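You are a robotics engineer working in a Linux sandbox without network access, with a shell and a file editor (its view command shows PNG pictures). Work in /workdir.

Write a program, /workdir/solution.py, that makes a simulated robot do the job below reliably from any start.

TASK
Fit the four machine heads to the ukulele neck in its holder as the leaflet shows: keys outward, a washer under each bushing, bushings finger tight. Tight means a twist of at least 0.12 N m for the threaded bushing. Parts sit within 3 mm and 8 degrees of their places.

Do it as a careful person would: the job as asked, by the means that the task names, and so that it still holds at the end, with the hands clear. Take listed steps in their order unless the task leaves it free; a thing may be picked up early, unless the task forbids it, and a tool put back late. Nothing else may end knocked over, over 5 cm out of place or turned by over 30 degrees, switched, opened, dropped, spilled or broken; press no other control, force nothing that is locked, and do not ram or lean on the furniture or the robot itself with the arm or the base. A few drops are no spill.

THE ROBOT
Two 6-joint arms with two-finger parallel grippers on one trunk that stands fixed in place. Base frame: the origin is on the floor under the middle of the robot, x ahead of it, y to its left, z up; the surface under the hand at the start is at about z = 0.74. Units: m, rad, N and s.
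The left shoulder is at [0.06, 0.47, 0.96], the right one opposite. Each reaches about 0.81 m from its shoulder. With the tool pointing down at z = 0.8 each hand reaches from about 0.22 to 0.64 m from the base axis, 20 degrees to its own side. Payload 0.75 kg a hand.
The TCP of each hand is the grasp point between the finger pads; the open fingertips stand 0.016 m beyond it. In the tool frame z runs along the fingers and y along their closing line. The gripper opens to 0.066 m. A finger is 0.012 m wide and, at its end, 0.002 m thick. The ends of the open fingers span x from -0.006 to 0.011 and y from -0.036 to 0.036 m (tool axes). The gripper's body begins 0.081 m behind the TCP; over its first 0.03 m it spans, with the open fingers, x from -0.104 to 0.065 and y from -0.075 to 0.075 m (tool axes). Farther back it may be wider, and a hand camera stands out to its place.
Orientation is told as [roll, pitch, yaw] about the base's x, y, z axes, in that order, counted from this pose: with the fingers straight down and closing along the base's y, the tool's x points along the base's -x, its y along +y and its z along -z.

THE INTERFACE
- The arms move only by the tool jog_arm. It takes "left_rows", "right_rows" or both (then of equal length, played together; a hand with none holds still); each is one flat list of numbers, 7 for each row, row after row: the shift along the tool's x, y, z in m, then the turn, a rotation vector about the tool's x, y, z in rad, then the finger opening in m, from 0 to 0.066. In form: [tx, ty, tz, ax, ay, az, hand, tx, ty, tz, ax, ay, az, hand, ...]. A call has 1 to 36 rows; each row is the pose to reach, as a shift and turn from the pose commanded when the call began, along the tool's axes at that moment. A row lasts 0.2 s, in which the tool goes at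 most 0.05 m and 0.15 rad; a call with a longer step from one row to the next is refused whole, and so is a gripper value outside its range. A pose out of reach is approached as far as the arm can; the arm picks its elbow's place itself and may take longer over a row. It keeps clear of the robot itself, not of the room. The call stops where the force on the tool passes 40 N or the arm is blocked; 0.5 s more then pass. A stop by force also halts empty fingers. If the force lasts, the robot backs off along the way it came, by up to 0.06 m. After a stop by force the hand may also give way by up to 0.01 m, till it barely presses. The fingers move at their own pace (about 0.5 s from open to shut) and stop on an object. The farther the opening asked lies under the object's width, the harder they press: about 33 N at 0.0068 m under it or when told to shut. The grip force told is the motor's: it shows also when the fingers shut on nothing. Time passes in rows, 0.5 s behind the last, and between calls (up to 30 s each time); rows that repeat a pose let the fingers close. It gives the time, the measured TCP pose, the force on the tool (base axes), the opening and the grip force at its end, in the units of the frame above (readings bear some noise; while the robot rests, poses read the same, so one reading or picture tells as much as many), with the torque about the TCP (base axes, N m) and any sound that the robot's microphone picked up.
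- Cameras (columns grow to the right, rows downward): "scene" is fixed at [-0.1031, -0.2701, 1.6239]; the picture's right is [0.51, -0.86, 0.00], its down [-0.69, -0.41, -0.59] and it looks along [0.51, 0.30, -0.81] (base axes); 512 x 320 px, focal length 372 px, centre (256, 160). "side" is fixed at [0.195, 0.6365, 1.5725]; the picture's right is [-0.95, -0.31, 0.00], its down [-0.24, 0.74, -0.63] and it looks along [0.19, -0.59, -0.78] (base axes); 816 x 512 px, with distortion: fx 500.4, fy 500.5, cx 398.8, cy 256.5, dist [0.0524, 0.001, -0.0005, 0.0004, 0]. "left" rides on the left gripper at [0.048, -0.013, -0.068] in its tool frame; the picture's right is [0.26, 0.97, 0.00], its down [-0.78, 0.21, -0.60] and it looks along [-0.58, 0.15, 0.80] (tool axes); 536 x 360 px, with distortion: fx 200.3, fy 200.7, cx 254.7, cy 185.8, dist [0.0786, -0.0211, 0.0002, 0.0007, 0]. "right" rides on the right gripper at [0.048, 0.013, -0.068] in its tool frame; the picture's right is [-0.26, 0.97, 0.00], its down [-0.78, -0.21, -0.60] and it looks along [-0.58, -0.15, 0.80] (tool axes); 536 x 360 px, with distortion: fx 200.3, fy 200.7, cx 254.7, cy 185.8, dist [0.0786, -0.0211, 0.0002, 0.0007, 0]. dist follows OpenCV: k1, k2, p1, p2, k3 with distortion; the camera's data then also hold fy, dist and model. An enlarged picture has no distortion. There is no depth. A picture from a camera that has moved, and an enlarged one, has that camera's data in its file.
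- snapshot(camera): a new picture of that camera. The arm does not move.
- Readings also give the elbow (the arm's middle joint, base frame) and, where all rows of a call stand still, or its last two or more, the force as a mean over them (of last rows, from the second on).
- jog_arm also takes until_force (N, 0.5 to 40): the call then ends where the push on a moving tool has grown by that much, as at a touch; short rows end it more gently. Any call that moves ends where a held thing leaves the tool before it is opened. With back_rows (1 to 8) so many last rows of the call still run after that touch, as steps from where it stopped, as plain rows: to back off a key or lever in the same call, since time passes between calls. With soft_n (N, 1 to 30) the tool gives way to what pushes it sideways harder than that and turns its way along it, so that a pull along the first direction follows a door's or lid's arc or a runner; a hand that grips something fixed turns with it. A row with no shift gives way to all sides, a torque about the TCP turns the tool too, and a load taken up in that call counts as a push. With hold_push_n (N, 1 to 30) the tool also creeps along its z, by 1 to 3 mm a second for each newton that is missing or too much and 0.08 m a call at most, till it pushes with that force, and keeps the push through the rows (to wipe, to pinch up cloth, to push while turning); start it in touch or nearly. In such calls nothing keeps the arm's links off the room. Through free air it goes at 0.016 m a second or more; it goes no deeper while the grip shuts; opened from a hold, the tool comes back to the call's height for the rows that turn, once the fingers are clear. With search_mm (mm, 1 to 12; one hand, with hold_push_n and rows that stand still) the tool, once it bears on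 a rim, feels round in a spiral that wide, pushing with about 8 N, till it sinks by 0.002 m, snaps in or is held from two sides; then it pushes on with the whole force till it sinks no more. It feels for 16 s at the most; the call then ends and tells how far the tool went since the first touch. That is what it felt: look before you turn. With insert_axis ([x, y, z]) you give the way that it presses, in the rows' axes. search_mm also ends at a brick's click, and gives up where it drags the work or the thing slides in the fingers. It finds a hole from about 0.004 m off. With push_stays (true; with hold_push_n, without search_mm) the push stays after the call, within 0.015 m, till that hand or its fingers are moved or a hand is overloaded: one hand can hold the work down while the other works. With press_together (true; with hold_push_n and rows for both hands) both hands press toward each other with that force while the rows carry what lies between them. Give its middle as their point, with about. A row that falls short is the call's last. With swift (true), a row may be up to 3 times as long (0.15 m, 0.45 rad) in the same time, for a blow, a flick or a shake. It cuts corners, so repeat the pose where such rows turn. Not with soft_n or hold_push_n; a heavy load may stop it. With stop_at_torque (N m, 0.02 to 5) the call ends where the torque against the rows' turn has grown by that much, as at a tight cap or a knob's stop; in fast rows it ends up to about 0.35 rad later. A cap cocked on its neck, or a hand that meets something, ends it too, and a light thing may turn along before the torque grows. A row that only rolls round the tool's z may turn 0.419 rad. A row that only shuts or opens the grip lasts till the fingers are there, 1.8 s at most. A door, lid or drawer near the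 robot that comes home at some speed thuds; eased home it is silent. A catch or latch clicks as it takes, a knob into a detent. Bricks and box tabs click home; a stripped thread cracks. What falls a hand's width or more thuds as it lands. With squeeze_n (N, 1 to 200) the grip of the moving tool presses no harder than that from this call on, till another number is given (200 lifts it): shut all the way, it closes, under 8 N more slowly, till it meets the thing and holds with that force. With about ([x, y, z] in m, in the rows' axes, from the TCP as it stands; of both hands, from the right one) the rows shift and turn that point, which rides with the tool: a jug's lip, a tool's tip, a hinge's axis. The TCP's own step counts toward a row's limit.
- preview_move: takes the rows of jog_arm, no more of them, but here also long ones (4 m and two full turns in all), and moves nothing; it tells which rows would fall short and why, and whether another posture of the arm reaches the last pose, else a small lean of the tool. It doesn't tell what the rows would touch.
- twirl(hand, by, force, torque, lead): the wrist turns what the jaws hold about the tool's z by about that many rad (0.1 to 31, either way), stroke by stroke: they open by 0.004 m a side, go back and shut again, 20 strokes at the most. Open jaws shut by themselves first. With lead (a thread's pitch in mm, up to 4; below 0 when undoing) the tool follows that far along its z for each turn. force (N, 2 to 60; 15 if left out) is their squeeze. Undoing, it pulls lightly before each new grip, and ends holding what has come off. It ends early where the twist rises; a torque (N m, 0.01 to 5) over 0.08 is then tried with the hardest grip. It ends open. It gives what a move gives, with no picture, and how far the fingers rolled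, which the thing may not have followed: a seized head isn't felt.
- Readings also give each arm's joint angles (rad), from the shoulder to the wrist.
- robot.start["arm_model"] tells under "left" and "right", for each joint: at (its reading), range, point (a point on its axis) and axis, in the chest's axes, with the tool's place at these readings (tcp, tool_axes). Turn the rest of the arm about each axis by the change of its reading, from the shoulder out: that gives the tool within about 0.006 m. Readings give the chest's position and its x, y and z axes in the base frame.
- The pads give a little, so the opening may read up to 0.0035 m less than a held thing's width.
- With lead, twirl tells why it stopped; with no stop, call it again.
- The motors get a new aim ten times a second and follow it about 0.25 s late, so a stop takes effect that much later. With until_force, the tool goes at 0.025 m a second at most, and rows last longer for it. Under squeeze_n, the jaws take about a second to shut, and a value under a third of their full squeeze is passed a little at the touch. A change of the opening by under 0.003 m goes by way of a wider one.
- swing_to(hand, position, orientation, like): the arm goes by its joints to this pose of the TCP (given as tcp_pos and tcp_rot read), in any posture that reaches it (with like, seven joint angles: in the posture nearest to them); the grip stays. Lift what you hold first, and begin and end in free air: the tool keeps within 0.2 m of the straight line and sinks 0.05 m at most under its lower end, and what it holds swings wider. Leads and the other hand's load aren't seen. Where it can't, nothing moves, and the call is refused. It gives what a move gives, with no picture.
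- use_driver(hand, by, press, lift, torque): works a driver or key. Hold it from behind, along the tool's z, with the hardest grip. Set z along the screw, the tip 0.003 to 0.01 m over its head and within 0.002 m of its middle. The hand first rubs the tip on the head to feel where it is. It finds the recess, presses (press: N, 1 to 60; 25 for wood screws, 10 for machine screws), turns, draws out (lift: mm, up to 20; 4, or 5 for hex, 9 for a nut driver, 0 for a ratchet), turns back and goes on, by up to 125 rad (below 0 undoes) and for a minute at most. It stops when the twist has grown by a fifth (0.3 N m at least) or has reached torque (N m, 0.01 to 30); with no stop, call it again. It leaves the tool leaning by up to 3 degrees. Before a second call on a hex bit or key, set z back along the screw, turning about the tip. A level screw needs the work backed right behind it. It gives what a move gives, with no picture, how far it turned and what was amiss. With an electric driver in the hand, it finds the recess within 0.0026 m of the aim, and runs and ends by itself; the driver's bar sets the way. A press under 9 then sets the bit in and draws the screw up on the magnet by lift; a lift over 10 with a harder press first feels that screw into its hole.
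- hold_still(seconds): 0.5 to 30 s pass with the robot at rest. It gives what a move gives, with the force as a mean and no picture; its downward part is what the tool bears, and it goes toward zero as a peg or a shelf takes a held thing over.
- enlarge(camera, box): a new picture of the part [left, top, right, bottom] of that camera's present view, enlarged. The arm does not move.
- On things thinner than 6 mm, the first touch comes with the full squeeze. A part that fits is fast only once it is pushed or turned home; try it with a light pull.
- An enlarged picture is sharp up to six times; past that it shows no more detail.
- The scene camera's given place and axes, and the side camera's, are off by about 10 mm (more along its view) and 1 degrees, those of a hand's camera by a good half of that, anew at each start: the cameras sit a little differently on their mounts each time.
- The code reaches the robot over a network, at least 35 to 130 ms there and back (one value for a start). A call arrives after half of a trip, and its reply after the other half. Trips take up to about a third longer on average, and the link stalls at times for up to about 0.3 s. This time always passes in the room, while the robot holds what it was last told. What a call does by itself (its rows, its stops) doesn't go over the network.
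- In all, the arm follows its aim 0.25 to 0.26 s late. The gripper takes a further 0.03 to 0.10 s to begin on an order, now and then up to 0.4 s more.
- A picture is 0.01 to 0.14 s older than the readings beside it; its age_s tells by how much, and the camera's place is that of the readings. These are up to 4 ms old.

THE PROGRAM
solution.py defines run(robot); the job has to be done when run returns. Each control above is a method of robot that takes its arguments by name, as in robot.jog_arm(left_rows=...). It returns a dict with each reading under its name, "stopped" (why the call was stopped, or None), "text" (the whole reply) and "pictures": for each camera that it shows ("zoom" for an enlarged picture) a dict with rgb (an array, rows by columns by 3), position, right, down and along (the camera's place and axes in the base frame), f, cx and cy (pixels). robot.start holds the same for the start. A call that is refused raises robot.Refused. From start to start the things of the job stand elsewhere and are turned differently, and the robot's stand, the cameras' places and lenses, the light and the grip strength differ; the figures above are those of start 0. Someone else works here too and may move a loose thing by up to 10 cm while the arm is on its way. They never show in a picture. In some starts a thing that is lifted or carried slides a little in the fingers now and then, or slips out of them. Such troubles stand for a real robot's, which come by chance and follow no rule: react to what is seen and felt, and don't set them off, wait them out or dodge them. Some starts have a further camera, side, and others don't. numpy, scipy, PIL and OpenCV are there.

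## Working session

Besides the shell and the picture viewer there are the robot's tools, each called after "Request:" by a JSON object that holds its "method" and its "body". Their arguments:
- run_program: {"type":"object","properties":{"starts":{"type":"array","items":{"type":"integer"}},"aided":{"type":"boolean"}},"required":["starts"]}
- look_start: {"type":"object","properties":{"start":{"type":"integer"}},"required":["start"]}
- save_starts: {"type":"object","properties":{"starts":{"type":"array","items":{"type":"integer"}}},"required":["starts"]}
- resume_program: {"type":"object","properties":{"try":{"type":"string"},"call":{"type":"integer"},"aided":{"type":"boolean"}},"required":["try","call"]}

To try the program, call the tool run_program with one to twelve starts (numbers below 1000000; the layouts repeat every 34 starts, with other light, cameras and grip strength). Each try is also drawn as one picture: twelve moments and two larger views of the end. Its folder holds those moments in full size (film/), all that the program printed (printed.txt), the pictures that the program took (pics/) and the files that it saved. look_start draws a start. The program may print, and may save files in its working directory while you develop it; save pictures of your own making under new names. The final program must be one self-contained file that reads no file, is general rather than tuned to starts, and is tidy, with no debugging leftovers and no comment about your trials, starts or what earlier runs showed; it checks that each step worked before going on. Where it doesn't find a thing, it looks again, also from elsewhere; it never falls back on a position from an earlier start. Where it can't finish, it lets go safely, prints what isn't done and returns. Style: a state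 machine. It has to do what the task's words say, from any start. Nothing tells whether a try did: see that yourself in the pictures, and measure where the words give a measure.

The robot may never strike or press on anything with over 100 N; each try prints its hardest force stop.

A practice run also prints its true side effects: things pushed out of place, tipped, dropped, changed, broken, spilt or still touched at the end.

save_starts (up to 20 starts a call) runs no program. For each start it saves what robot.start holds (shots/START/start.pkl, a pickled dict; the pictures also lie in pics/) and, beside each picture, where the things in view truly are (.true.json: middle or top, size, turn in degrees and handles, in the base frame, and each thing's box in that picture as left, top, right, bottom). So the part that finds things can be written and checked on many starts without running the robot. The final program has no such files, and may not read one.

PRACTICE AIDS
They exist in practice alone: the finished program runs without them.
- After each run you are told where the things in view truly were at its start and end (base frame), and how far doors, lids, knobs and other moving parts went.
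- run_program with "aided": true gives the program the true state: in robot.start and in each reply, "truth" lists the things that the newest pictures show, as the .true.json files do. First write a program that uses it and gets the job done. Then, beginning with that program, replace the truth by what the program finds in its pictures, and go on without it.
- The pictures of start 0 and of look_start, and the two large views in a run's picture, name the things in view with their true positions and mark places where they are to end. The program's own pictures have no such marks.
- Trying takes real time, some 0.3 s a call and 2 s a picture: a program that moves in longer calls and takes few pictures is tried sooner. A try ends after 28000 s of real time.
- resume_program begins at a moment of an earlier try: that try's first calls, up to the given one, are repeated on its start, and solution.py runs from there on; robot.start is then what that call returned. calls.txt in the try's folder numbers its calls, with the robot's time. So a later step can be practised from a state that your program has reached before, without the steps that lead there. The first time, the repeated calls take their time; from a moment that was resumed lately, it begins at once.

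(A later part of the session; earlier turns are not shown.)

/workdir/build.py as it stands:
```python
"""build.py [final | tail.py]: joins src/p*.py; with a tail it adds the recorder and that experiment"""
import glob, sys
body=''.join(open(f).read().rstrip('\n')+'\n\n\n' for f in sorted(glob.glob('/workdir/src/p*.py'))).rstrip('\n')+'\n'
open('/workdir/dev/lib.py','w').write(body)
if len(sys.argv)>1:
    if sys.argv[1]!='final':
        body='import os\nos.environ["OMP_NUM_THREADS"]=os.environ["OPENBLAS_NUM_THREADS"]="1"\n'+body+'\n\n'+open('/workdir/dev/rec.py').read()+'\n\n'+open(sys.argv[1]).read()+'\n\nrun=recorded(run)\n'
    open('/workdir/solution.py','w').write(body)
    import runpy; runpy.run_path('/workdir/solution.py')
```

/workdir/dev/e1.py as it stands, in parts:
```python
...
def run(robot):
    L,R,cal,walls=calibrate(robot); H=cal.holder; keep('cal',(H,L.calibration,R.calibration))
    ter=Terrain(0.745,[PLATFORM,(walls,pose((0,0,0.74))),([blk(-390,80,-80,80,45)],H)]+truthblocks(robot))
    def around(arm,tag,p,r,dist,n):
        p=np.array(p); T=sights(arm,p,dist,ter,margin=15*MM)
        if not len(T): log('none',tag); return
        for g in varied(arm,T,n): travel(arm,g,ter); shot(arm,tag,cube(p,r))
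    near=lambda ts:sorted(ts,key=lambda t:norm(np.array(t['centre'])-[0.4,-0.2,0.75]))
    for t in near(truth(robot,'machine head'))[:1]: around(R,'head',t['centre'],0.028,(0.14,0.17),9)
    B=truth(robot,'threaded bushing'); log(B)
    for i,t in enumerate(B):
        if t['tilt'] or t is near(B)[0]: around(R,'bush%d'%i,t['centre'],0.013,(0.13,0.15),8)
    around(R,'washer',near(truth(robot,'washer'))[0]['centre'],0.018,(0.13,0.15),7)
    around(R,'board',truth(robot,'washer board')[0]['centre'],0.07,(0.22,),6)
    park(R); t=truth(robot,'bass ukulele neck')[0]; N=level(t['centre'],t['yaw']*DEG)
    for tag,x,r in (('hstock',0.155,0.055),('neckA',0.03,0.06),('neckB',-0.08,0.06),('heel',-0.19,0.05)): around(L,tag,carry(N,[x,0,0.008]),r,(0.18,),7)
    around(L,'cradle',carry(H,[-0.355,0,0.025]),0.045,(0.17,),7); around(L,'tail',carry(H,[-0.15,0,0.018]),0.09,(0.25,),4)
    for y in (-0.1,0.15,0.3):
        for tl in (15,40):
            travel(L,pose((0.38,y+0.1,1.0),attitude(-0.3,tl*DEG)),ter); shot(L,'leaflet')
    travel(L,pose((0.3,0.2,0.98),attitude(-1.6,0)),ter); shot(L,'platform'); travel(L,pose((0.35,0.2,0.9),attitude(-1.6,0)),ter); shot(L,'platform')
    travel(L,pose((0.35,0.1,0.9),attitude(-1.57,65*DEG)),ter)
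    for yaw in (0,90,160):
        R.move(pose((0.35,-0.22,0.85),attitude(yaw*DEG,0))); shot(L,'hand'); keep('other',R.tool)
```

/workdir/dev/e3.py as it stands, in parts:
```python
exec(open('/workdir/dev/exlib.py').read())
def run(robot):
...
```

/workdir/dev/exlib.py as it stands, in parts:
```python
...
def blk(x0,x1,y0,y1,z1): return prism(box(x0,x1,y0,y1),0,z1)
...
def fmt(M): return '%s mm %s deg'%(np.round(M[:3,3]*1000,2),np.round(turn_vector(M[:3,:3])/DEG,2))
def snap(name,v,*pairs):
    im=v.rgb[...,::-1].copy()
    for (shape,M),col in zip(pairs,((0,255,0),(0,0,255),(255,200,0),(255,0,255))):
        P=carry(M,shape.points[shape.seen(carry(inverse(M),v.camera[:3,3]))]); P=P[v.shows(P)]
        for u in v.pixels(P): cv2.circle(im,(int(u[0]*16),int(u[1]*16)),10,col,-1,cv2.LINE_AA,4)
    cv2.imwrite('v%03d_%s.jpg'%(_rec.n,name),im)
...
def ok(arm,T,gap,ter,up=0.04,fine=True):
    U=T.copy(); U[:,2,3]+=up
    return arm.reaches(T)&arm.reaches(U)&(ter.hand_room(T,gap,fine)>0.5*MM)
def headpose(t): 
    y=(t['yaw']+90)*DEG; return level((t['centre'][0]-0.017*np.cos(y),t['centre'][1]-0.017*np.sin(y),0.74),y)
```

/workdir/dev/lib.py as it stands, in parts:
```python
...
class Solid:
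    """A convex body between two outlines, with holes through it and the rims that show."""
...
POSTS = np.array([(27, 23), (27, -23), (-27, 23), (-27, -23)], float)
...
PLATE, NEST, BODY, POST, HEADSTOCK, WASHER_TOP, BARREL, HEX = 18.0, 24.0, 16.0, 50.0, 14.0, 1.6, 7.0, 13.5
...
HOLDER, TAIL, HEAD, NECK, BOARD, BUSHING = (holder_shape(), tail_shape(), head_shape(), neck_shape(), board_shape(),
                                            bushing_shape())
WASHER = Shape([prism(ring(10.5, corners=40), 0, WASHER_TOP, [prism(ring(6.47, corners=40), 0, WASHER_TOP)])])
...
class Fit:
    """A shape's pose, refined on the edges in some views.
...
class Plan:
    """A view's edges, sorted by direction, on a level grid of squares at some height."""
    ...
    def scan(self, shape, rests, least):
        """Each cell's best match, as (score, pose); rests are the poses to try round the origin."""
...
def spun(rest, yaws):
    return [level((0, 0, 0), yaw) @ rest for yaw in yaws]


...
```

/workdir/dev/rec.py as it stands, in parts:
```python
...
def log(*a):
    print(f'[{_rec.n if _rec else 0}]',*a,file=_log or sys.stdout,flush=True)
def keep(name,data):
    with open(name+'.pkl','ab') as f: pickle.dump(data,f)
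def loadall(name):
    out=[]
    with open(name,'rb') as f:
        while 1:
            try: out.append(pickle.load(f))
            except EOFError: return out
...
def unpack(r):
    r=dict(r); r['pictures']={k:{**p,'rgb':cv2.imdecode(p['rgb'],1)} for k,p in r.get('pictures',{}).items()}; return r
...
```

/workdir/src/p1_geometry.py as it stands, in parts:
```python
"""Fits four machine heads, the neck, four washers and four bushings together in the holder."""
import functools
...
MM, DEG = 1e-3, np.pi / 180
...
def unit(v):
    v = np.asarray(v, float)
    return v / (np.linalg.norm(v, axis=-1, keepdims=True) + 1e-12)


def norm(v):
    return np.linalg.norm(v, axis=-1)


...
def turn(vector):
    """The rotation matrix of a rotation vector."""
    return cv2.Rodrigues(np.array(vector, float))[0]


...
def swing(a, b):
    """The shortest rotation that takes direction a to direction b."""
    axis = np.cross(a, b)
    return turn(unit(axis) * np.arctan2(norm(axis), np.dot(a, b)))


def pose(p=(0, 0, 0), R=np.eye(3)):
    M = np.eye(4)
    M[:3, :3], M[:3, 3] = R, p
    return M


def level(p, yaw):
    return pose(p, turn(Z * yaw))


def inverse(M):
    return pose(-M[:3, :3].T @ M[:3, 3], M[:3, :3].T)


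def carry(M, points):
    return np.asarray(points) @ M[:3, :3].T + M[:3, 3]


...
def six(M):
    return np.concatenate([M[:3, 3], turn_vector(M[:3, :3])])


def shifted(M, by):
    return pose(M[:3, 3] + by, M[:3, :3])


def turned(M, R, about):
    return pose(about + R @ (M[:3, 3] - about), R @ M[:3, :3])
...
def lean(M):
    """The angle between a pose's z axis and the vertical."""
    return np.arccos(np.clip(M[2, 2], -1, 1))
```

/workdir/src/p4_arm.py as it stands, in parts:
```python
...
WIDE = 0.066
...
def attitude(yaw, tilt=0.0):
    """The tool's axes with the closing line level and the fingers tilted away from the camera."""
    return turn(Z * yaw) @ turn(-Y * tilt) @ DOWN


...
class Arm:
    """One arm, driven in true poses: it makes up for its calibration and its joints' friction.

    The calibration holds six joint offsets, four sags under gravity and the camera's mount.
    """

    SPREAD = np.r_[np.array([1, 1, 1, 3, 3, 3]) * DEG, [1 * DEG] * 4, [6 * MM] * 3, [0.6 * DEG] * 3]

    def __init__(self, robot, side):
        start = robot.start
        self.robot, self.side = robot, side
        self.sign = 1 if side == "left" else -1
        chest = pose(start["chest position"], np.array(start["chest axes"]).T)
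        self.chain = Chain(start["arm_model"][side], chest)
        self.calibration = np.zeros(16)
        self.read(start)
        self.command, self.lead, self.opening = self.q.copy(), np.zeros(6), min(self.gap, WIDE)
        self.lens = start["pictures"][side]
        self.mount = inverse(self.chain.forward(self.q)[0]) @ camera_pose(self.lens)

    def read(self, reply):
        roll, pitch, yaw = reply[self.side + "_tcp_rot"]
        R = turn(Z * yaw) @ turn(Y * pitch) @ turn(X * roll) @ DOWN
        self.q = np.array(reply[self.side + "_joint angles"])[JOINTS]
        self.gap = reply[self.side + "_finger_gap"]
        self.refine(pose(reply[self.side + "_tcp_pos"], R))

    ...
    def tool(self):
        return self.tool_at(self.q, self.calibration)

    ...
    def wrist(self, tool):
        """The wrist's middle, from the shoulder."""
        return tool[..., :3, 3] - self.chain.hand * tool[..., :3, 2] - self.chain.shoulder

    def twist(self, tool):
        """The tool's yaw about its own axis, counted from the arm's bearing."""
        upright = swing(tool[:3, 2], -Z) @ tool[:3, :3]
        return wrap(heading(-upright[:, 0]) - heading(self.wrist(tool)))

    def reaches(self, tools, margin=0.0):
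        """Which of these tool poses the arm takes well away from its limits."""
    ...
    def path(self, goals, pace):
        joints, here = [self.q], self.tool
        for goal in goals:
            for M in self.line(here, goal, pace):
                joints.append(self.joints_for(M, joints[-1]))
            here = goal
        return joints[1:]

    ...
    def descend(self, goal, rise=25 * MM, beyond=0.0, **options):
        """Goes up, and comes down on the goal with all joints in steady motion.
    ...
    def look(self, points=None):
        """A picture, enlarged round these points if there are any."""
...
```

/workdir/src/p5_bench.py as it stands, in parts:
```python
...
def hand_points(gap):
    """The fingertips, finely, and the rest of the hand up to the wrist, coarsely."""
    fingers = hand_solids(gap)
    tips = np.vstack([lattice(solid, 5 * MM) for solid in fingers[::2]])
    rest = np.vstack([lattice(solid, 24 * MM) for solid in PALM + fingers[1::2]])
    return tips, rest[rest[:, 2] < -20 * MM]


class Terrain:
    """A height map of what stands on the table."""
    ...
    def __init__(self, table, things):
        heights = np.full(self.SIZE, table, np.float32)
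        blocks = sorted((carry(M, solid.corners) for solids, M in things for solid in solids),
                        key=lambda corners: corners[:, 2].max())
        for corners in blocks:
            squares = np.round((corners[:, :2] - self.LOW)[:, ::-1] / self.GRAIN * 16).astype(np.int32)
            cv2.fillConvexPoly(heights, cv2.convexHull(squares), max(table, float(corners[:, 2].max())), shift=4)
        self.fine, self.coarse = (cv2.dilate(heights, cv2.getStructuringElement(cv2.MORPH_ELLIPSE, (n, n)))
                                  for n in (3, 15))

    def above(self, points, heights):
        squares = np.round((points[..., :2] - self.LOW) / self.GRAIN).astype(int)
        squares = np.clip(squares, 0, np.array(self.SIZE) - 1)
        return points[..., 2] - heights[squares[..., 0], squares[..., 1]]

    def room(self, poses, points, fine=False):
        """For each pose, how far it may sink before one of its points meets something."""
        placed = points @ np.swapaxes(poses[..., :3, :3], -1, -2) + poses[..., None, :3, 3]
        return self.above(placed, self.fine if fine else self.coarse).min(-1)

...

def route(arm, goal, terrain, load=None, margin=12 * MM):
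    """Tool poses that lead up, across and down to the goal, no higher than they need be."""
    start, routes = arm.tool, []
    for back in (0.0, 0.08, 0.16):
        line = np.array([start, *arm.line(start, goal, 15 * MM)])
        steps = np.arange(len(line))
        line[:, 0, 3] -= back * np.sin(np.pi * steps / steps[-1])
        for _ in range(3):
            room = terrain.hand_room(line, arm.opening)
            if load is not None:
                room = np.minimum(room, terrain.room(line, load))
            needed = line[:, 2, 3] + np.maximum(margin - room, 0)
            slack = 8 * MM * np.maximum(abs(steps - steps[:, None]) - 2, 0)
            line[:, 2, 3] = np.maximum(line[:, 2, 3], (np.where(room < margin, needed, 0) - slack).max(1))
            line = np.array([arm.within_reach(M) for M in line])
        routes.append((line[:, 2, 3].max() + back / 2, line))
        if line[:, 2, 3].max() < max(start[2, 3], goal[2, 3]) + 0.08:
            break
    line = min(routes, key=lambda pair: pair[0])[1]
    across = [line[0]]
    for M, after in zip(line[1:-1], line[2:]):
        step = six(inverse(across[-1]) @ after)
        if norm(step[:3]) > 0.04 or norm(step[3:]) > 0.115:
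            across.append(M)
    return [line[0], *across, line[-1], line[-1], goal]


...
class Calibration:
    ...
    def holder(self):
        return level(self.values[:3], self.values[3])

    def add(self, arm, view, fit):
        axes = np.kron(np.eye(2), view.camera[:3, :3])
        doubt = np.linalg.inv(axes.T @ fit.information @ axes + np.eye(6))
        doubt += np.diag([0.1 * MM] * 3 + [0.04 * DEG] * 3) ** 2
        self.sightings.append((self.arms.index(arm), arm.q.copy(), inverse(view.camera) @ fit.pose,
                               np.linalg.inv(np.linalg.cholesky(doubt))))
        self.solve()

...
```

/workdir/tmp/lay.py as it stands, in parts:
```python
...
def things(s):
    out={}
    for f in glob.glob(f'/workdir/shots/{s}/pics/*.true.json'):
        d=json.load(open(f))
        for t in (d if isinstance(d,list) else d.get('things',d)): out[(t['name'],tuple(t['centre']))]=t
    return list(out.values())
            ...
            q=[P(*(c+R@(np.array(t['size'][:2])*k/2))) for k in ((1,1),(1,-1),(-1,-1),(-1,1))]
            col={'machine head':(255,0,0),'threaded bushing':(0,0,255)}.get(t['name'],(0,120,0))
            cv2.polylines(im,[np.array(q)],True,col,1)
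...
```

```bash
cd /workdir && python3 - <<'E'
s=open('src/p5_bench.py').read()
s=s.replace('''        self.fine, self.coarse = (cv2.dilate(heights, cv2.getStructuringElement(cv2.MORPH_ELLIPSE, (n, n)))
                                  for n in (3, 15))
''','''        self.heights = heights
        self.fine, self.medium, self.coarse = (
            cv2.dilate(heights, cv2.getStructuringElement(cv2.MORPH_ELLIPSE, (n, n))) for n in (3, 7, 15))
''')
a=s.index('    def room('); b=s.index('def route(')
s=s[:a]+'''    def room(self, poses, points, heights=None):
        """For each pose, how far it may sink before one of its points meets something."""
        placed = points @ np.swapaxes(poses[..., :3, :3], -1, -2) + poses[..., None, :3, 3]
        return self.above(placed, self.coarse if heights is None else heights).min(-1)

    def hand_room(self, tools, gap, heights=None):
        tips, rest = hand_points(round(gap, 3))
        return np.minimum(self.room(tools, tips, heights), self.room(tools, rest, heights) - 6 * MM)


'''+s[b:]
s=s.replace("        self.heights = heights\n","        self.table, self.heights = table, heights\n")
open('src/p5_bench.py','w').write(s)
s=open('src/p1_geometry.py').read()
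s=s.replace('''def shifted(M, by):
    return pose(M[:3, 3] + by, M[:3, :3])
''','''def shifted(M, by):
    M = M.copy()
    M[..., :3, 3] += by
    return M
''')
open('src/p1_geometry.py','w').write(s)
E
cat > src/p6_parts.py <<'E'
# ---------------------------------------------------------------------------------------------
# Parts, and the choice of grasps that gets them to their places
# ---------------------------------------------------------------------------------------------


def grasp(point, yaw, tilt, depth):
    """The tool pose that has a point between the pads' middles, that far behind their ends."""
    R = attitude(yaw, tilt)
    return pose(np.array(point) * MM - R @ np.array([3.5, 0, 16 - depth]) * MM, R)


def resting(shape, down):
    """The pose of a shape that lies on the origin with that direction of its own downward."""
    R = swing(unit(down), -Z) if down[2] < 0.99 else turn(X * np.pi)
    return pose(-Z * (shape.corners @ R[2]).min(), R)


class Kind:
    """A sort of part: how it may lie, where it is gripped and where it belongs."""

    def __init__(self, name, shape, downs, period, grain, width, points, depths, yaws, tilts, seat, entry):
        self.name, self.shape, self.period, self.grain = name, shape, period * DEG, grain * MM
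        self.rests = [resting(shape, down) for down in downs]
        self.width, self.opening = width * MM, min((width + 15) * MM, WIDE)
        self.seat, self.entry = seat * MM, (entry - seat) * MM
        choices = list(itertools.product(enumerate(points), enumerate(depths), yaws, tilts))
        self.grasps = np.array([grasp(point, yaw * DEG, tilt * DEG, depth) for (_, point), (_, depth), yaw, tilt in choices])
        self.costs = np.array([0.5 * (i + j) for (i, _), (j, _), _, _ in choices])


HEADS = Kind("machine head", HEAD, [-Z, Y, -Y, -X, (0.668, 0, 0.744)], 360, 1.0, 9.9, [(0, 0, 36)], [8],
             range(0, 360, 10), range(-70, 71, 10), PLATE, NEST)
NECKS = Kind("neck", NECK, [-Z], 360, 2.5, 48, [(-157, 0, 15), (-142, 0, 15), (-172, 0, 15)], [9],
             (0, 180), range(-30, 31, 5), PLATE + BODY, PLATE + POST)
WASHERS = Kind("washer", WASHER, [-Z], 10, 0.7, 21, [(0, 0, 0.8)], [2.5],
               range(0, 360, 10), range(-40, 41, 5), PLATE + BODY + HEADSTOCK, PLATE + POST)
BUSHINGS = Kind("bushing", BUSHING, [-Z, Z, Y], 60, 0.7, 17, [(0, 0, 10.2)], [4],
                range(0, 360, 30), range(-180, 180, 10), PLATE + BODY + HEADSTOCK + WASHER_TOP - BARREL, PLATE + POST)


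class Part:
    """A part with its pose; once it is fitted, post is the number of its post."""

    def __init__(self, kind, M):
        self.kind, self.pose, self.post = kind, M, None

    @property
    def body(self):
        return self.kind.shape.solids, self.pose


def effort(arm, tools, gaps, terrain):
    """How awkward each of these tool poses is; infinite where it can't be taken."""
    cost = np.full(tools.shape[:-2], np.inf)
    fit = (tools[..., 2, 2] < -np.cos(56 * DEG)) & (abs(tools[..., 2, 1]) < np.sin(12 * DEG))
    fit[fit] = arm.reaches(tools[fit]) & arm.reaches(shifted(tools[fit], Z * 0.04))
    for gap in gaps:
        fit[fit] = terrain.hand_room(tools[fit], gap, terrain.fine) > 0
    tools = tools[fit]
    cost[fit] = ((np.arccos(-tools[:, 2, 2].clip(-1, 1)) / (30 * DEG)) ** 2 + 10 * abs(tools[:, 2, 1])
                 + np.maximum(norm(arm.wrist(shifted(tools, Z * 0.02))) - 0.56, 0) / 0.03
                 + 0.3 * (1 + (tools[:, :3, 0] * unit(arm.wrist(tools))).sum(1))
                 + 1.5 * (terrain.hand_room(tools, max(gaps), terrain.medium) < 0))
    return cost


def free_spots(terrain, radius, count=12):
    """Places on the table, well apart, where there is room to put a part down."""
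    clear = cv2.distanceTransform((terrain.heights <= terrain.table + MM).astype(np.uint8), cv2.DIST_L2, 5) * terrain.GRAIN
    grid = np.mgrid[0.26:0.56:0.01, -0.36:0.37:0.01].reshape(2, -1).T
    room = clear[tuple(np.round((grid - terrain.LOW) / terrain.GRAIN).astype(int).T)]
    merit = np.where(room > radius, np.minimum(room, radius + 0.03) - 0.15 * norm(grid - [0.33, 0]), -np.inf)
    spots = []
    while len(spots) < count and merit.max() > -np.inf:
        spots.append(np.r_[grid[merit.argmax()], terrain.table])
        merit[norm(grid - spots[-1][:2]) < 0.06] = -np.inf
    return spots


def plan(arms, part, terrain, goals):
    """The next move of a part: an arm, a grasp, a pose and, if that is its place, the post.

    goals lists (post, pose, terrain). Where no grasp suits both ends, the part goes by way of the table.
    """
    kind = part.kind

    def efforts(M, terrain):
        return [effort(arm, M @ kind.grasps, (kind.opening, kind.width), terrain) + kind.costs for arm in arms]

    here = np.array(efforts(part.pose, terrain))
    there = np.array([efforts(M, around) for _, M, around in goals])
    total = here + 2 * there
    if total.min() > 9 and np.isfinite(here.min()):
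        rests = [rest for rest in kind.rests if lean(rest) < lean(part.pose) + 10 * DEG]
        stops = [level(spot, yaw) @ rest for spot in free_spots(terrain, kind.shape.size + 0.02) for rest in rests
                 for yaw in np.arange(0, 2 * np.pi if lean(rest) > 0.1 else kind.period, 30 * DEG)]
        between = np.array([efforts(M, terrain) for M in stops]).reshape(-1, *here.shape)
        onward = 2 * there.min(0)
        for _ in range(4 if stops else 0):
            rest_of_way = between + 4 + (between + onward).min((1, 2), keepdims=True)
            onward = np.minimum(onward, rest_of_way.min(0))
        if stops and (here + rest_of_way).min() < total.min():
            goals, total = [(None, M) for M in stops], here + rest_of_way
    if not np.isfinite(total.min()):
        return None
    goal, arm, grip = np.unravel_index(total.argmin(), total.shape)
    return total.min(), arms[arm], kind.grasps[grip], goals[goal][1], goals[goal][0]
E
cat > src/p8_job.py <<'E'
# ---------------------------------------------------------------------------------------------
# The job
# ---------------------------------------------------------------------------------------------


class Setback(Exception):
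    """A step did not work out; the job goes on from what it then finds."""


class Job(Bench):
    def places(self, kind, post):
        """The poses in which a part may be fitted."""
        if kind is NECKS:
            return [self.holder @ pose(Z * kind.seat)]
        yaws = [np.sign(POSTS[post][1]) * np.pi / 2] if kind is HEADS else np.arange(0, kind.period, 10 * DEG)
        return [self.holder @ level((*POSTS[post] * MM, kind.seat), yaw) for yaw in yaws]

    def choose(self, kind):
        """The loose part of a kind that is easiest to fit, with its next move."""
        posts = [post for post in range(1 if kind is NECKS else 4) if not self.fitted(kind, post)]
        moves = []
        for part in self.loose(kind):
            goals = [(post, shifted(M, Z * drop), terrain) for post in posts
                     for terrain in [self.terrain(part, self.fitted(HEADS, post) if kind is not NECKS else None)]
                     for drop in [6 * MM * (kind in (WASHERS, BUSHINGS))] for M in self.places(kind, post)]
            move = plan(self.arms, part, self.terrain(part), goals)
            if move:
                moves.append((*move, part))
        if not moves:
            raise Setback(f"no {kind.name} can be gripped")
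        return min(moves, key=lambda move: move[0])[1:]

    def pick(self, arm, part, grip):
        kind = part.kind
        self.use(arm)
        arm.grip(kind.opening)
        self.travel(arm, shifted(part.pose @ grip, Z * 0.06))
        arm.descend(shifted(part.pose @ grip, Z * 0.035))
        view = arm.look(carry(part.pose, kind.shape.corners * 1.5 + 0))
        fit = self.find(view, part, 0.02)
        log('found', kind.name, round(fit.quality, 2), fmt(inverse(part.pose) @ fit.pose)); snap('found', view, (kind.shape, fit.pose))  #dev
        part.pose = fit.pose
        goal = part.pose @ grip
        for attempt in range(3):
            arm.descend(goal, learn=0.7 if attempt else 1.0)
            miss = six(inverse(goal) @ arm.tool)
            log('arrive', fmt(inverse(goal) @ arm.tool))  #dev
            if norm(miss[:3]) < 1.0 * MM:
                break
        arm.grip(0.0)
        log('gap', arm.gap, fmt(inverse(goal) @ arm.tool))  #dev
        arm.part, arm.held = part, inverse(arm.tool) @ part.pose
        arm.move(shifted(arm.tool, Z * 0.02), pace=0.01)
        self.check_hold(arm, arm.look(carry(arm.tool @ arm.held, kind.shape.corners * 1.3)))

    def check_hold(self, arm, view):
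        """Measures how the part sits in the fingers."""
        kind = arm.part.kind
        fit = Fit([view], kind.shape, arm.tool @ arm.held, [2 * MM, 1 * MM, 1.5 * MM, 1 * DEG, 4 * DEG, 3 * DEG],
                  [2.5, 2, 1.5, 1, 0.7, 0.5, 0.5], arm.tool[:3, :3])
        log('inhand', round(fit.quality, 2), arm.gap, fmt(inverse(arm.tool @ arm.held) @ fit.pose)); snap('inhand', view, (kind.shape, fit.pose))  #dev
        arm.held = inverse(arm.tool) @ fit.pose
        view.blockers.append((kind.shape.solids, fit.pose))

    def sight_place(self, arm, goal, post):
        """Looks at the held part and at its place; returns the goal as seen."""
        kind = arm.part.kind
        view = arm.look(np.vstack([carry(goal, ring3(0.045)), carry(arm.tool @ arm.held, kind.shape.corners)]))
        self.check_hold(arm, view)
        if kind is HEADS:
            view.blockers += [part.body for part in self.parts if part.post is not None]
            fit = Fit([view], HOLDER, self.holder, [1.5 * MM] * 3 + [0.4 * DEG] * 3, [3, 2, 1.5, 1, 0.7, 0.5, 0.5])
            log('holder', round(fit.quality, 2), round(fit.length, 2), fmt(inverse(self.holder) @ fit.pose))  #dev
            return pose((fit.pose @ inverse(self.holder) @ goal)[:3, 3], goal[:3, :3])
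        neck, head = self.fitted(NECKS, 0), self.fitted(HEADS, post)
        around = [part.body for part in self.parts if part.post is not None and part not in (neck, head)]
        view.blockers += around + [head.body]
        fit = Fit([view], NECK, neck.pose, [1.5 * MM] * 3 + [0.4 * DEG] * 3, [3, 2, 1.5, 1, 0.7, 0.5, 0.5])
        log('neck', round(fit.quality, 2), round(fit.length, 2), fmt(inverse(neck.pose) @ fit.pose))  #dev
        view.blockers[-1] = NECK.solids, fit.pose
        guess = fit.pose @ inverse(neck.pose) @ head.pose
        seen = Fit([view], HEAD, guess, [0.7 * MM, 0.7 * MM, 0.2 * MM, 0.3 * DEG, 0.3 * DEG, 2 * DEG], [1.5, 1, 0.7, 0.5, 0.5])
        log('post', round(seen.quality, 2), round(seen.length, 2), fmt(inverse(guess) @ seen.pose)); snap('post', view, (HEAD, seen.pose), (NECK, fit.pose))  #dev
        return pose(carry(seen.pose, Z * POST * MM) - Z * kind.entry, goal[:3, :3])

    def line_up(self, arm, goal, post, height, within):
        """Comes down to some height above the place until the part stops right over it."""
        seen = goal
        for attempt in range(7):
            arm.descend(shifted(seen, Z * (height + 5 * MM * (attempt == 0))) @ inverse(arm.held), learn=1.0 if attempt < 2 else 0.6)
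            if attempt < 2:
                seen = self.sight_place(arm, goal, post)
            miss = (arm.tool @ arm.held)[:3, 3] - seen[:3, 3] - Z * height
            log('line', attempt, miss * 1000)  #dev
            if attempt and norm(miss[:2]) < within * (1 + attempt / 6) and abs(miss[2]) < 1.2 * MM:
                break
        return seen

    def put(self, arm, goal, post):
        part, kind = arm.part, arm.part.kind
        goal = shifted(goal, Z * (self.holder[2, 3] + kind.seat - goal[2, 3]))
        height = kind.entry + 3 * MM
        self.travel(arm, shifted(goal, Z * (height + 0.025)) @ inverse(arm.held))
        seen = self.line_up(arm, goal, post, height, 0.3 * MM)
        beyond = {HEADS: 7, WASHERS: 17, BUSHINGS: 9}[kind] * MM
        arm.descend(shifted(seen, Z * height) @ inverse(arm.held), beyond=beyond, learn=0)
        log('in', ((arm.tool @ arm.held)[:3, 3] - seen[:3, 3]) * 1000, 'want', (height - beyond) * 1000)  #dev
        snap('in', arm.look(carry(goal, ring3(0.03))), (kind.shape, arm.tool @ arm.held))  #dev
        arm.grip(kind.opening)
        arm.part = None
        arm.descend(shifted(arm.tool, Z * 0.035))
        view = arm.look(carry(goal, ring3(0.045)))
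        if kind is not HEADS:
            view.blockers.append(self.fitted(HEADS, post).body)
        fit = Fit([view], kind.shape, seen, [1 * MM] * 2 + [3 * MM, 2 * DEG, 2 * DEG, 5 * DEG], [3, 2, 1.5, 1, 0.7, 0.5])
        log('placed', round(fit.quality, 2), fmt(inverse(seen) @ fit.pose)); snap('placed', view, (kind.shape, fit.pose))  #dev
        part.pose, part.post = pose(goal[:3, 3], fit.pose[:3, :3]), post

    def put_down(self, arm, goal):
        part = arm.part
        self.travel(arm, shifted(goal, Z * 0.04) @ inverse(arm.held))
        arm.descend(shifted(goal, Z * 0.008) @ inverse(arm.held))
        self.check_hold(arm, arm.look(carry(arm.tool @ arm.held, part.kind.shape.corners * 1.3)))
        arm.descend(goal @ inverse(arm.held), learn=0)
        log('down', fmt(inverse(goal) @ arm.tool @ arm.held))  #dev
        arm.grip(part.kind.opening)
        part.pose, arm.part = goal, None
        arm.move(shifted(arm.tool, Z * 0.035), pace=0.01)
E
cat > src/p7_bench.py <<'E'
# ---------------------------------------------------------------------------------------------
# The bench: both arms, and what is known of the things on it
# ---------------------------------------------------------------------------------------------


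def ring3(radius):
    return np.array(list(itertools.product((-1, 1), (-1, 1), (0, 0.6)))) * radius


class Bench:
    def __init__(self, robot):
        self.arms = [Arm(robot, "left"), Arm(robot, "right")]
        self.parts, self.fixtures, self.holder, self.out = [], [], None, set(self.arms)

    def loose(self, kind):
        return [part for part in self.parts if part.kind is kind and part.post is None]

    def fitted(self, kind, post):
        return next((part for part in self.parts if part.kind is kind and part.post == post), None)

    def terrain(self, *without):
        without += tuple(arm.part for arm in self.arms)
        bodies = [part.body for part in self.parts if part not in without]
        return Terrain(self.holder[2, 3], bodies + self.fixtures + [(HOLDER.solids + TAIL.solids, self.holder)])

    def travel(self, arm, goal):
        load = carry(arm.held, arm.part.kind.shape.points[::5]) if arm.part else None
        margin = 25 * MM if arm.part and arm.part.kind is NECKS else 12 * MM
        if arm.move(*route(arm, goal, self.terrain(), load, margin)):
            raise Setback("the arm met something on its way")

    def park(self, arm):
        if arm in self.out:
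            arm.move(shifted(arm.tool, Z * max(0.0, 0.95 - arm.tool[2, 3])),
                     pose((0.3, 0.45 * arm.sign, 1.0), attitude(-0.2 * arm.sign)))
            self.out.remove(arm)

    def use(self, arm):
        for other in self.arms:
            if other is not arm:
                self.park(other)
        self.out.add(arm)

    def find(self, view, part, within):
        """The fit of a part that lies as it did, near where it did."""
        kind, (x, y, z) = part.kind, part.pose[:3, 3]
        yaws = np.arange(-12, 13, 3) * DEG
        plane = Plan(view, (x - within, y - within), (x + within, y + within), carry(part.pose, kind.shape.middle)[2], kind.grain)
        matches = plane.scan(kind.shape, spun(pose(Z * z, part.pose[:3, :3]), yaws), 0.1)
        fits = [Fit([view], kind.shape, M, [2 * MM, 2 * MM, 1.5 * MM, 0.004, 0.004, 0.1],
                    np.array([2, 1.5, 1.2, 1, 0.7]).clip(0.7) * kind.grain / MM) for _, M in matches[:2]]
        return max(fits, key=lambda fit: fit.quality)
E
sed -i 's/        self.lens = start\["pictures"\]\[side\]/        self.part, self.held = None, None\n&/' src/p4_arm.py
cat > dev/ex2.py <<'E'
exec(open('/workdir/dev/exlib.py').read())
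KINDS=dict(H=HEADS,N=NECKS,W=WASHERS,B=BUSHINGS)
def checkpoint(job,name):
    kn={v:k for k,v in KINDS.items()}
    d=dict(n=_rec.n+getattr(job,'n0',0),name=name,holder=job.holder,parts=[(kn[p.kind],p.pose,p.post) for p in job.parts],out=[a.side for a in job.out],
      fixtures=[([(s.lower,s.upper) for s in so],M) for so,M in job.fixtures],
      arms=[dict({k:getattr(a,k) for k in('calibration','command','lead','opening','mount','held','q','lens')},part=job.parts.index(a.part) if a.part else None) for a in job.arms])
    keep('ck',d); log('CHECKPOINT',name,d['n'])
def restore(robot,run,name):
    d=[d for d in loadall('/workdir/runs/%s/ck.pkl'%run) if d['name']==name][-1]
    import copy
    class R0: start=unpack(loadall('/workdir/runs/%s/rec.pkl'%run)[0][2])
    st=robot.start; st.setdefault('pictures',{})
    for a,s in zip(d['arms'],('left','right')): st['pictures'][s]=a['lens']
    for k in('arm_model','chest position','chest axes'): st.setdefault(k,R0.start.get(k))
    job=Job(robot); job.n0=d['n']; job.holder=d['holder']; job.parts=[]
    for k,M,post in d['parts']: job.parts.append(Part(KINDS[k],M)); job.parts[-1].post=post
    job.fixtures=[([Solid(*s) for s in so],M) for so,M in d['fixtures']]; job.out={a for a in job.arms if a.side in d['out']}
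    for a,e in zip(job.arms,d['arms']):
        log('resume dq',(a.q-e['q'])*1000)
        for k in('calibration','command','lead','opening','mount','held'): setattr(a,k,e[k])
        a.part=None if e['part'] is None else job.parts[e['part']]
    return job
def aided_setup(robot):
    L,R,cal,walls=calibrate(robot,6); job=Job.__new__(Job); job.arms=[L,R]; job.holder=H=cal.holder; z0=H[2,3]; job.out=set(); job.parts=[]
    job.fixtures=[(walls[3:],pose((0.05,0,0.74)))]
    for t in robot.start['truth']:
        c=np.array([*t['centre'][:2],z0]); y=t['yaw']*DEG; n=t['name']
        if n=='machine head': P=headpose(t); P[2,3]=z0; job.parts.append(Part(HEADS,P))
        if n=='washer': job.parts.append(Part(WASHERS,level(c+Z*0.018,0)))
        if n=='threaded bushing': job.parts.append(Part(BUSHINGS,level(c,y+30*DEG)))
        if 'neck' in n: job.parts.append(Part(NECKS,level(c,y)@pose((0.156,0,0))))
        if n=='washer board': job.fixtures.append((BOARD.solids,level(c,y)))
    return job
def doall(job,kind,n=4):
    for k in range(10):
        if sum(p.kind is kind and p.post is not None for p in job.parts)>=n: break
        t=time.process_time(); arm,grip,goal,post,part=job.choose(kind)
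        log('PLAN',kind.name,arm.side,'post',post,'from',part.pose[:3,3]*1000,'to',goal[:3,3]*1000,'tilt %.0f twist %.0f/%.0f cpu %.1f'%(np.arcsin((goal@grip)[2,0])/DEG,arm.twist(part.pose@grip)/DEG,arm.twist(goal@grip)/DEG,time.process_time()-t))
        job.pick(arm,part,grip)
        job.put_down(arm,goal) if post is None else job.put(arm,goal,post)
E
sed -i 's/ter.hand_room(T,gap,fine)/ter.hand_room(T,gap,ter.fine)/' dev/exlib.py
cat > dev/e4.py <<'E'
exec(open('/workdir/dev/ex2.py').read())
def run(robot):
    job=aided_setup(robot); checkpoint(job,'cal')
    doall(job,HEADS); checkpoint(job,'heads')
E
python3 build.py dev/e4.py && cat > tmp/t1.py <<'E'
exec(open('dev/dv.py').read()); exec(open('dev/ex2.py').read())
import pickle; sys.path.insert(0,'tmp'); from lay import things
st=pickle.load(open('shots/0/start.pkl','rb')); st['truth']=things(0)
class R: start=st
def calibrate(robot,n):
    class C: holder=level((.452,.018,.74),-np.pi/2)
    H=C.holder
    return Arm(R,'left'),Arm(R,'right'),C,[blk(H[0,3]*1000+60+k*10,1000,-800,800,60+k*27) for k in range(9)]
job=aided_setup(R)
for kind in (HEADS,NECKS,WASHERS,BUSHINGS):
  for k in range(10):
    if not job.loose(kind): break
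    t=time.process_time(); arm,grip,goal,post,part=job.choose(kind)
    log('PLAN',kind.name,arm.side,'post',post,'from',part.pose[:3,3]*1000,'to',goal[:3,3]*1000,'tilt %.0f twist %.0f/%.0f cpu %.1f'%(np.arcsin((goal@grip)[2,0])/DEG,arm.twist(part.pose@grip)/DEG,arm.twist(goal@grip)/DEG,time.process_time()-t))
    part.pose,part.post=(goal if post is None or kind in(HEADS,NECKS) else shifted(goal,-Z*.006)),post
E
python3 tmp/t1.py
```

```text
[0] PLAN machine head left post 3 from [389.37 271.76 740.  ] to [429.  45. 758.] tilt -10 twist 32/-22 cpu 0.5
[0] PLAN machine head right post 1 from [ 468.09 -186.78  740.  ] to [429.  -9. 758.] tilt -10 twist -151/9 cpu 0.2
[0] PLAN machine head right post 0 from [ 451.99 -107.02  740.  ] to [475.  -9. 758.] tilt -20 twist -12/13 cpu 0.1
[0] PLAN machine head right post 2 from [ 535.37 -100.47  740.  ] to [475.  45. 758.] tilt -30 twist 0/-1 cpu 0.0
[0] PLAN neck left post 0 from [296.72  13.02 740.  ] to [452.  18. 774.] tilt 0 twist -37/-53 cpu 0.0
[0] PLAN washer right post 1 from [ 265. -133.  758.] to [429.  -9. 794.] tilt -10 twist 106/20 cpu 0.6
[0] PLAN washer right post 0 from [ 265. -178.  758.] to [475.  -9. 794.] tilt -20 twist 106/13 cpu 0.4
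[0] PLAN washer right post 3 from [ 265. -268.  758.] to [429.  45. 794.] tilt -20 twist 118/6 cpu 0.2
[0] PLAN washer right post 2 from [ 265. -223.  758.] to [475.  45. 794.] tilt -30 twist 125/22 cpu 0.1
[0] PLAN bushing right post 1 from [382. -86. 740.] to [429.   -9.  788.6] tilt -10 twist -16/-1 cpu 1.0
[0] PLAN bushing left post 3 from [ 208. -115.  740.] to [429.   45.  788.6] tilt -10 twist 7/20 cpu 0.7
[0] PLAN bushing right post None from [ 534. -233.  740.] to [260. -40. 740.] tilt 20 twist 95/-4 cpu 0.5
[0] PLAN bushing left post 2 from [260. -40. 740.] to [475.   45.  788.6] tilt -10 twist 72/-5 cpu 0.3
[0] PLAN bushing right post None from [ 553. -181.  740.] to [260. -40. 740.] tilt 30 twist 155/46 cpu 0.2
[0] PLAN bushing right post 0 from [260. -40. 740.] to [475.   -9.  788.6] tilt -20 twist 29/2 cpu 0.1
```

Request:
{"method": "run_program", "body": {"starts": [0,5,12], "aided": true}}

```text
start 0: the program ran to its end; ended at 227 s after 114 calls; force stops 0; side effects: none; picture: runs/014_start0/film.png
truly, at the start (base frame, m): machine head middle [0.552, -0.104, 0.765], turned -102.0 degrees; machine head middle [0.383, 0.256, 0.765], turned 158.0 degrees; machine head middle [0.485, -0.185, 0.765], turned -84.0 degrees; machine head middle [0.467, -0.115, 0.765], turned -118.0 degrees; bass ukulele neck middle [0.294, 0.169, 0.754], turned -89.0 degrees; washer middle [0.265, -0.133, 0.759], turned -90.0 degrees; washer middle [0.265, -0.178, 0.759], turned -90.0 degrees; washer middle [0.265, -0.223, 0.759], turned -90.0 degrees; washer middle [0.265, -0.268, 0.759], turned -90.0 degrees; threaded bushing middle [0.534, -0.233, 0.747], turned 40.0 degrees; threaded bushing middle [0.553, -0.181, 0.747], turned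 40.0 degrees; threaded bushing middle [0.208, -0.115, 0.747], turned -159.0 degrees; threaded bushing middle [0.382, -0.086, 0.747], turned -115.0 degrees; washer board middle [0.29, -0.2, 0.749], turned -90.0 degrees
truly, at the end (base frame, m): machine head middle [0.495, 0.047, 0.783], turned -90.0 degrees; machine head middle [0.415, 0.047, 0.783], turned 90.0 degrees; machine head middle [0.415, -0.007, 0.783], turned 90.0 degrees; machine head middle [0.495, -0.007, 0.783], turned -91.0 degrees; bass ukulele neck middle [0.294, 0.169, 0.754], turned -89.0 degrees; washer middle [0.265, -0.133, 0.759], turned -90.0 degrees; washer middle [0.265, -0.178, 0.759], turned -90.0 degrees; washer middle [0.265, -0.223, 0.759], turned -90.0 degrees; washer middle [0.265, -0.268, 0.759], turned -90.0 degrees; threaded bushing middle [0.534, -0.233, 0.747], turned 40.0 degrees; threaded bushing middle [0.553, -0.181, 0.747], turned 40.0 degrees; threaded bushing middle [0.208, -0.115, 0.747], turned -159.0 degrees; threaded bushing middle [0.382, -0.086, 0.747], turned -115.0 degrees; control knob middle [0.28, 0.5, 0.758], turned -90.0 degrees; leaflet middle [0.705, 0.165, 0.873], turned -105.0 degrees; control knob middle [0.35, 0.5, 0.758], turned -90.0 degrees

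start 5: the program ran to its end; ended at 206 s after 104 calls; force stops 0; side effects: none; picture: runs/014_start5/film.png
truly, at the start (base frame, m): machine head middle [0.535, -0.098, 0.765], turned 104.0 degrees; machine head middle [0.615, -0.158, 0.765], turned 104.0 degrees; machine head middle [0.57, -0.268, 0.765], turned 161.0 degrees; machine head middle [0.692, -0.273, 0.765], turned -133.0 degrees; bass ukulele neck middle [0.393, 0.143, 0.754], turned -92.0 degrees; washer middle [0.365, -0.133, 0.759], turned -90.0 degrees; washer middle [0.365, -0.178, 0.759], turned -90.0 degrees; washer middle [0.365, -0.223, 0.759], turned -90.0 degrees; washer middle [0.365, -0.268, 0.759], turned -90.0 degrees; threaded bushing middle [0.512, -0.16, 0.747], turned -171.0 degrees; threaded bushing middle [0.625, -0.217, 0.747], turned -72.0 degrees; threaded bushing middle [0.678, -0.144, 0.747], turned -168.0 degrees; threaded bushing middle [0.298, -0.22, 0.747], turned -52.0 degrees; washer board middle [0.39, -0.2, 0.749], turned -90.0 degrees
truly, at the end (base frame, m): machine head middle [0.515, -0.007, 0.783], turned 90.0 degrees; machine head middle [0.515, 0.047, 0.783], turned 90.0 degrees; machine head middle [0.599, -0.003, 0.789], turned -89.0 degrees; machine head middle [0.692, -0.273, 0.765], turned -133.0 degrees; bass ukulele neck middle [0.393, 0.143, 0.754], turned -92.0 degrees; washer middle [0.365, -0.133, 0.759], turned -90.0 degrees; washer middle [0.365, -0.178, 0.759], turned -90.0 degrees; washer middle [0.365, -0.223, 0.759], turned -90.0 degrees; washer middle [0.365, -0.268, 0.759], turned -90.0 degrees; threaded bushing middle [0.512, -0.16, 0.747], turned -171.0 degrees; threaded bushing middle [0.625, -0.217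, 0.747], turned -72.0 degrees; threaded bushing middle [0.678, -0.144, 0.747], turned -168.0 degrees; threaded bushing middle [0.298, -0.22, 0.747], turned -52.0 degrees; leaflet middle [0.785, 0.127, 0.873], turned -86.0 degrees; control knob middle [0.38, 0.5, 0.758], turned -90.0 degrees; switch tip middle [0.38, 0.57, 0.759], turned -90.0 degrees
EXC Setback('no machine head can be gripped')

start 12: the program ran to its end; ended at 226 s after 105 calls; force stops 0; side effects: none; picture: runs/014_start12/film.png
truly, at the start (base frame, m): machine head middle [0.451, -0.11, 0.765], turned 2.0 degrees; machine head middle [0.618, -0.002, 0.765], turned 69.0 degrees; machine head middle [0.484, -0.012, 0.765], turned -164.0 degrees; machine head middle [0.531, -0.08, 0.765], turned 99.0 degrees; bass ukulele neck middle [0.306, 0.3, 0.754], turned -90.0 degrees; washer middle [0.315, -0.033, 0.759], turned -90.0 degrees; washer middle [0.315, -0.078, 0.759], turned -90.0 degrees; washer middle [0.315, -0.123, 0.759], turned -90.0 degrees; washer middle [0.315, -0.168, 0.759], turned -90.0 degrees; threaded bushing middle [0.26, -0.141, 0.747], turned -137.0 degrees; threaded bushing middle [0.274, 0.046, 0.747], turned -18.0 degrees; threaded bushing middle [0.363, -0.205, 0.747], turned -106.0 degrees; threaded bushing middle [0.408, 0.072, 0.747], turned 93.0 degrees; washer board middle [0.34, -0.1, 0.749], turned -90.0 degrees
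truly, at the end (base frame, m): machine head middle [0.465, 0.147, 0.783], turned 90.0 degrees; machine head middle [0.618, -0.002, 0.765], turned 69.0 degrees; machine head middle [0.545, 0.149, 0.785], turned -88.0 degrees; machine head middle [0.465, 0.093, 0.783], turned 90.0 degrees; bass ukulele neck middle [0.306, 0.3, 0.754], turned -90.0 degrees; washer middle [0.315, -0.033, 0.759], turned -90.0 degrees; washer middle [0.315, -0.078, 0.759], turned -90.0 degrees; washer middle [0.315, -0.123, 0.759], turned -90.0 degrees; washer middle [0.315, -0.168, 0.759], turned -90.0 degrees; threaded bushing middle [0.26, -0.141, 0.747], turned -137.0 degrees; threaded bushing middle [0.274, 0.046, 0.747], turned -18.0 degrees; threaded bushing middle [0.363, -0.205, 0.747], turned -106.0 degrees; threaded bushing middle [0.408, 0.072, 0.747], turned 93.0 degrees; washer board middle [0.34, -0.1, 0.749], turned -90.0 degrees; control knob middle [0.33, 0.6, 0.758], turned -90.0 degrees; leaflet middle [0.742, 0.263, 0.873], turned -82.0 degrees
EXC Setback('no machine head can be gripped')
```

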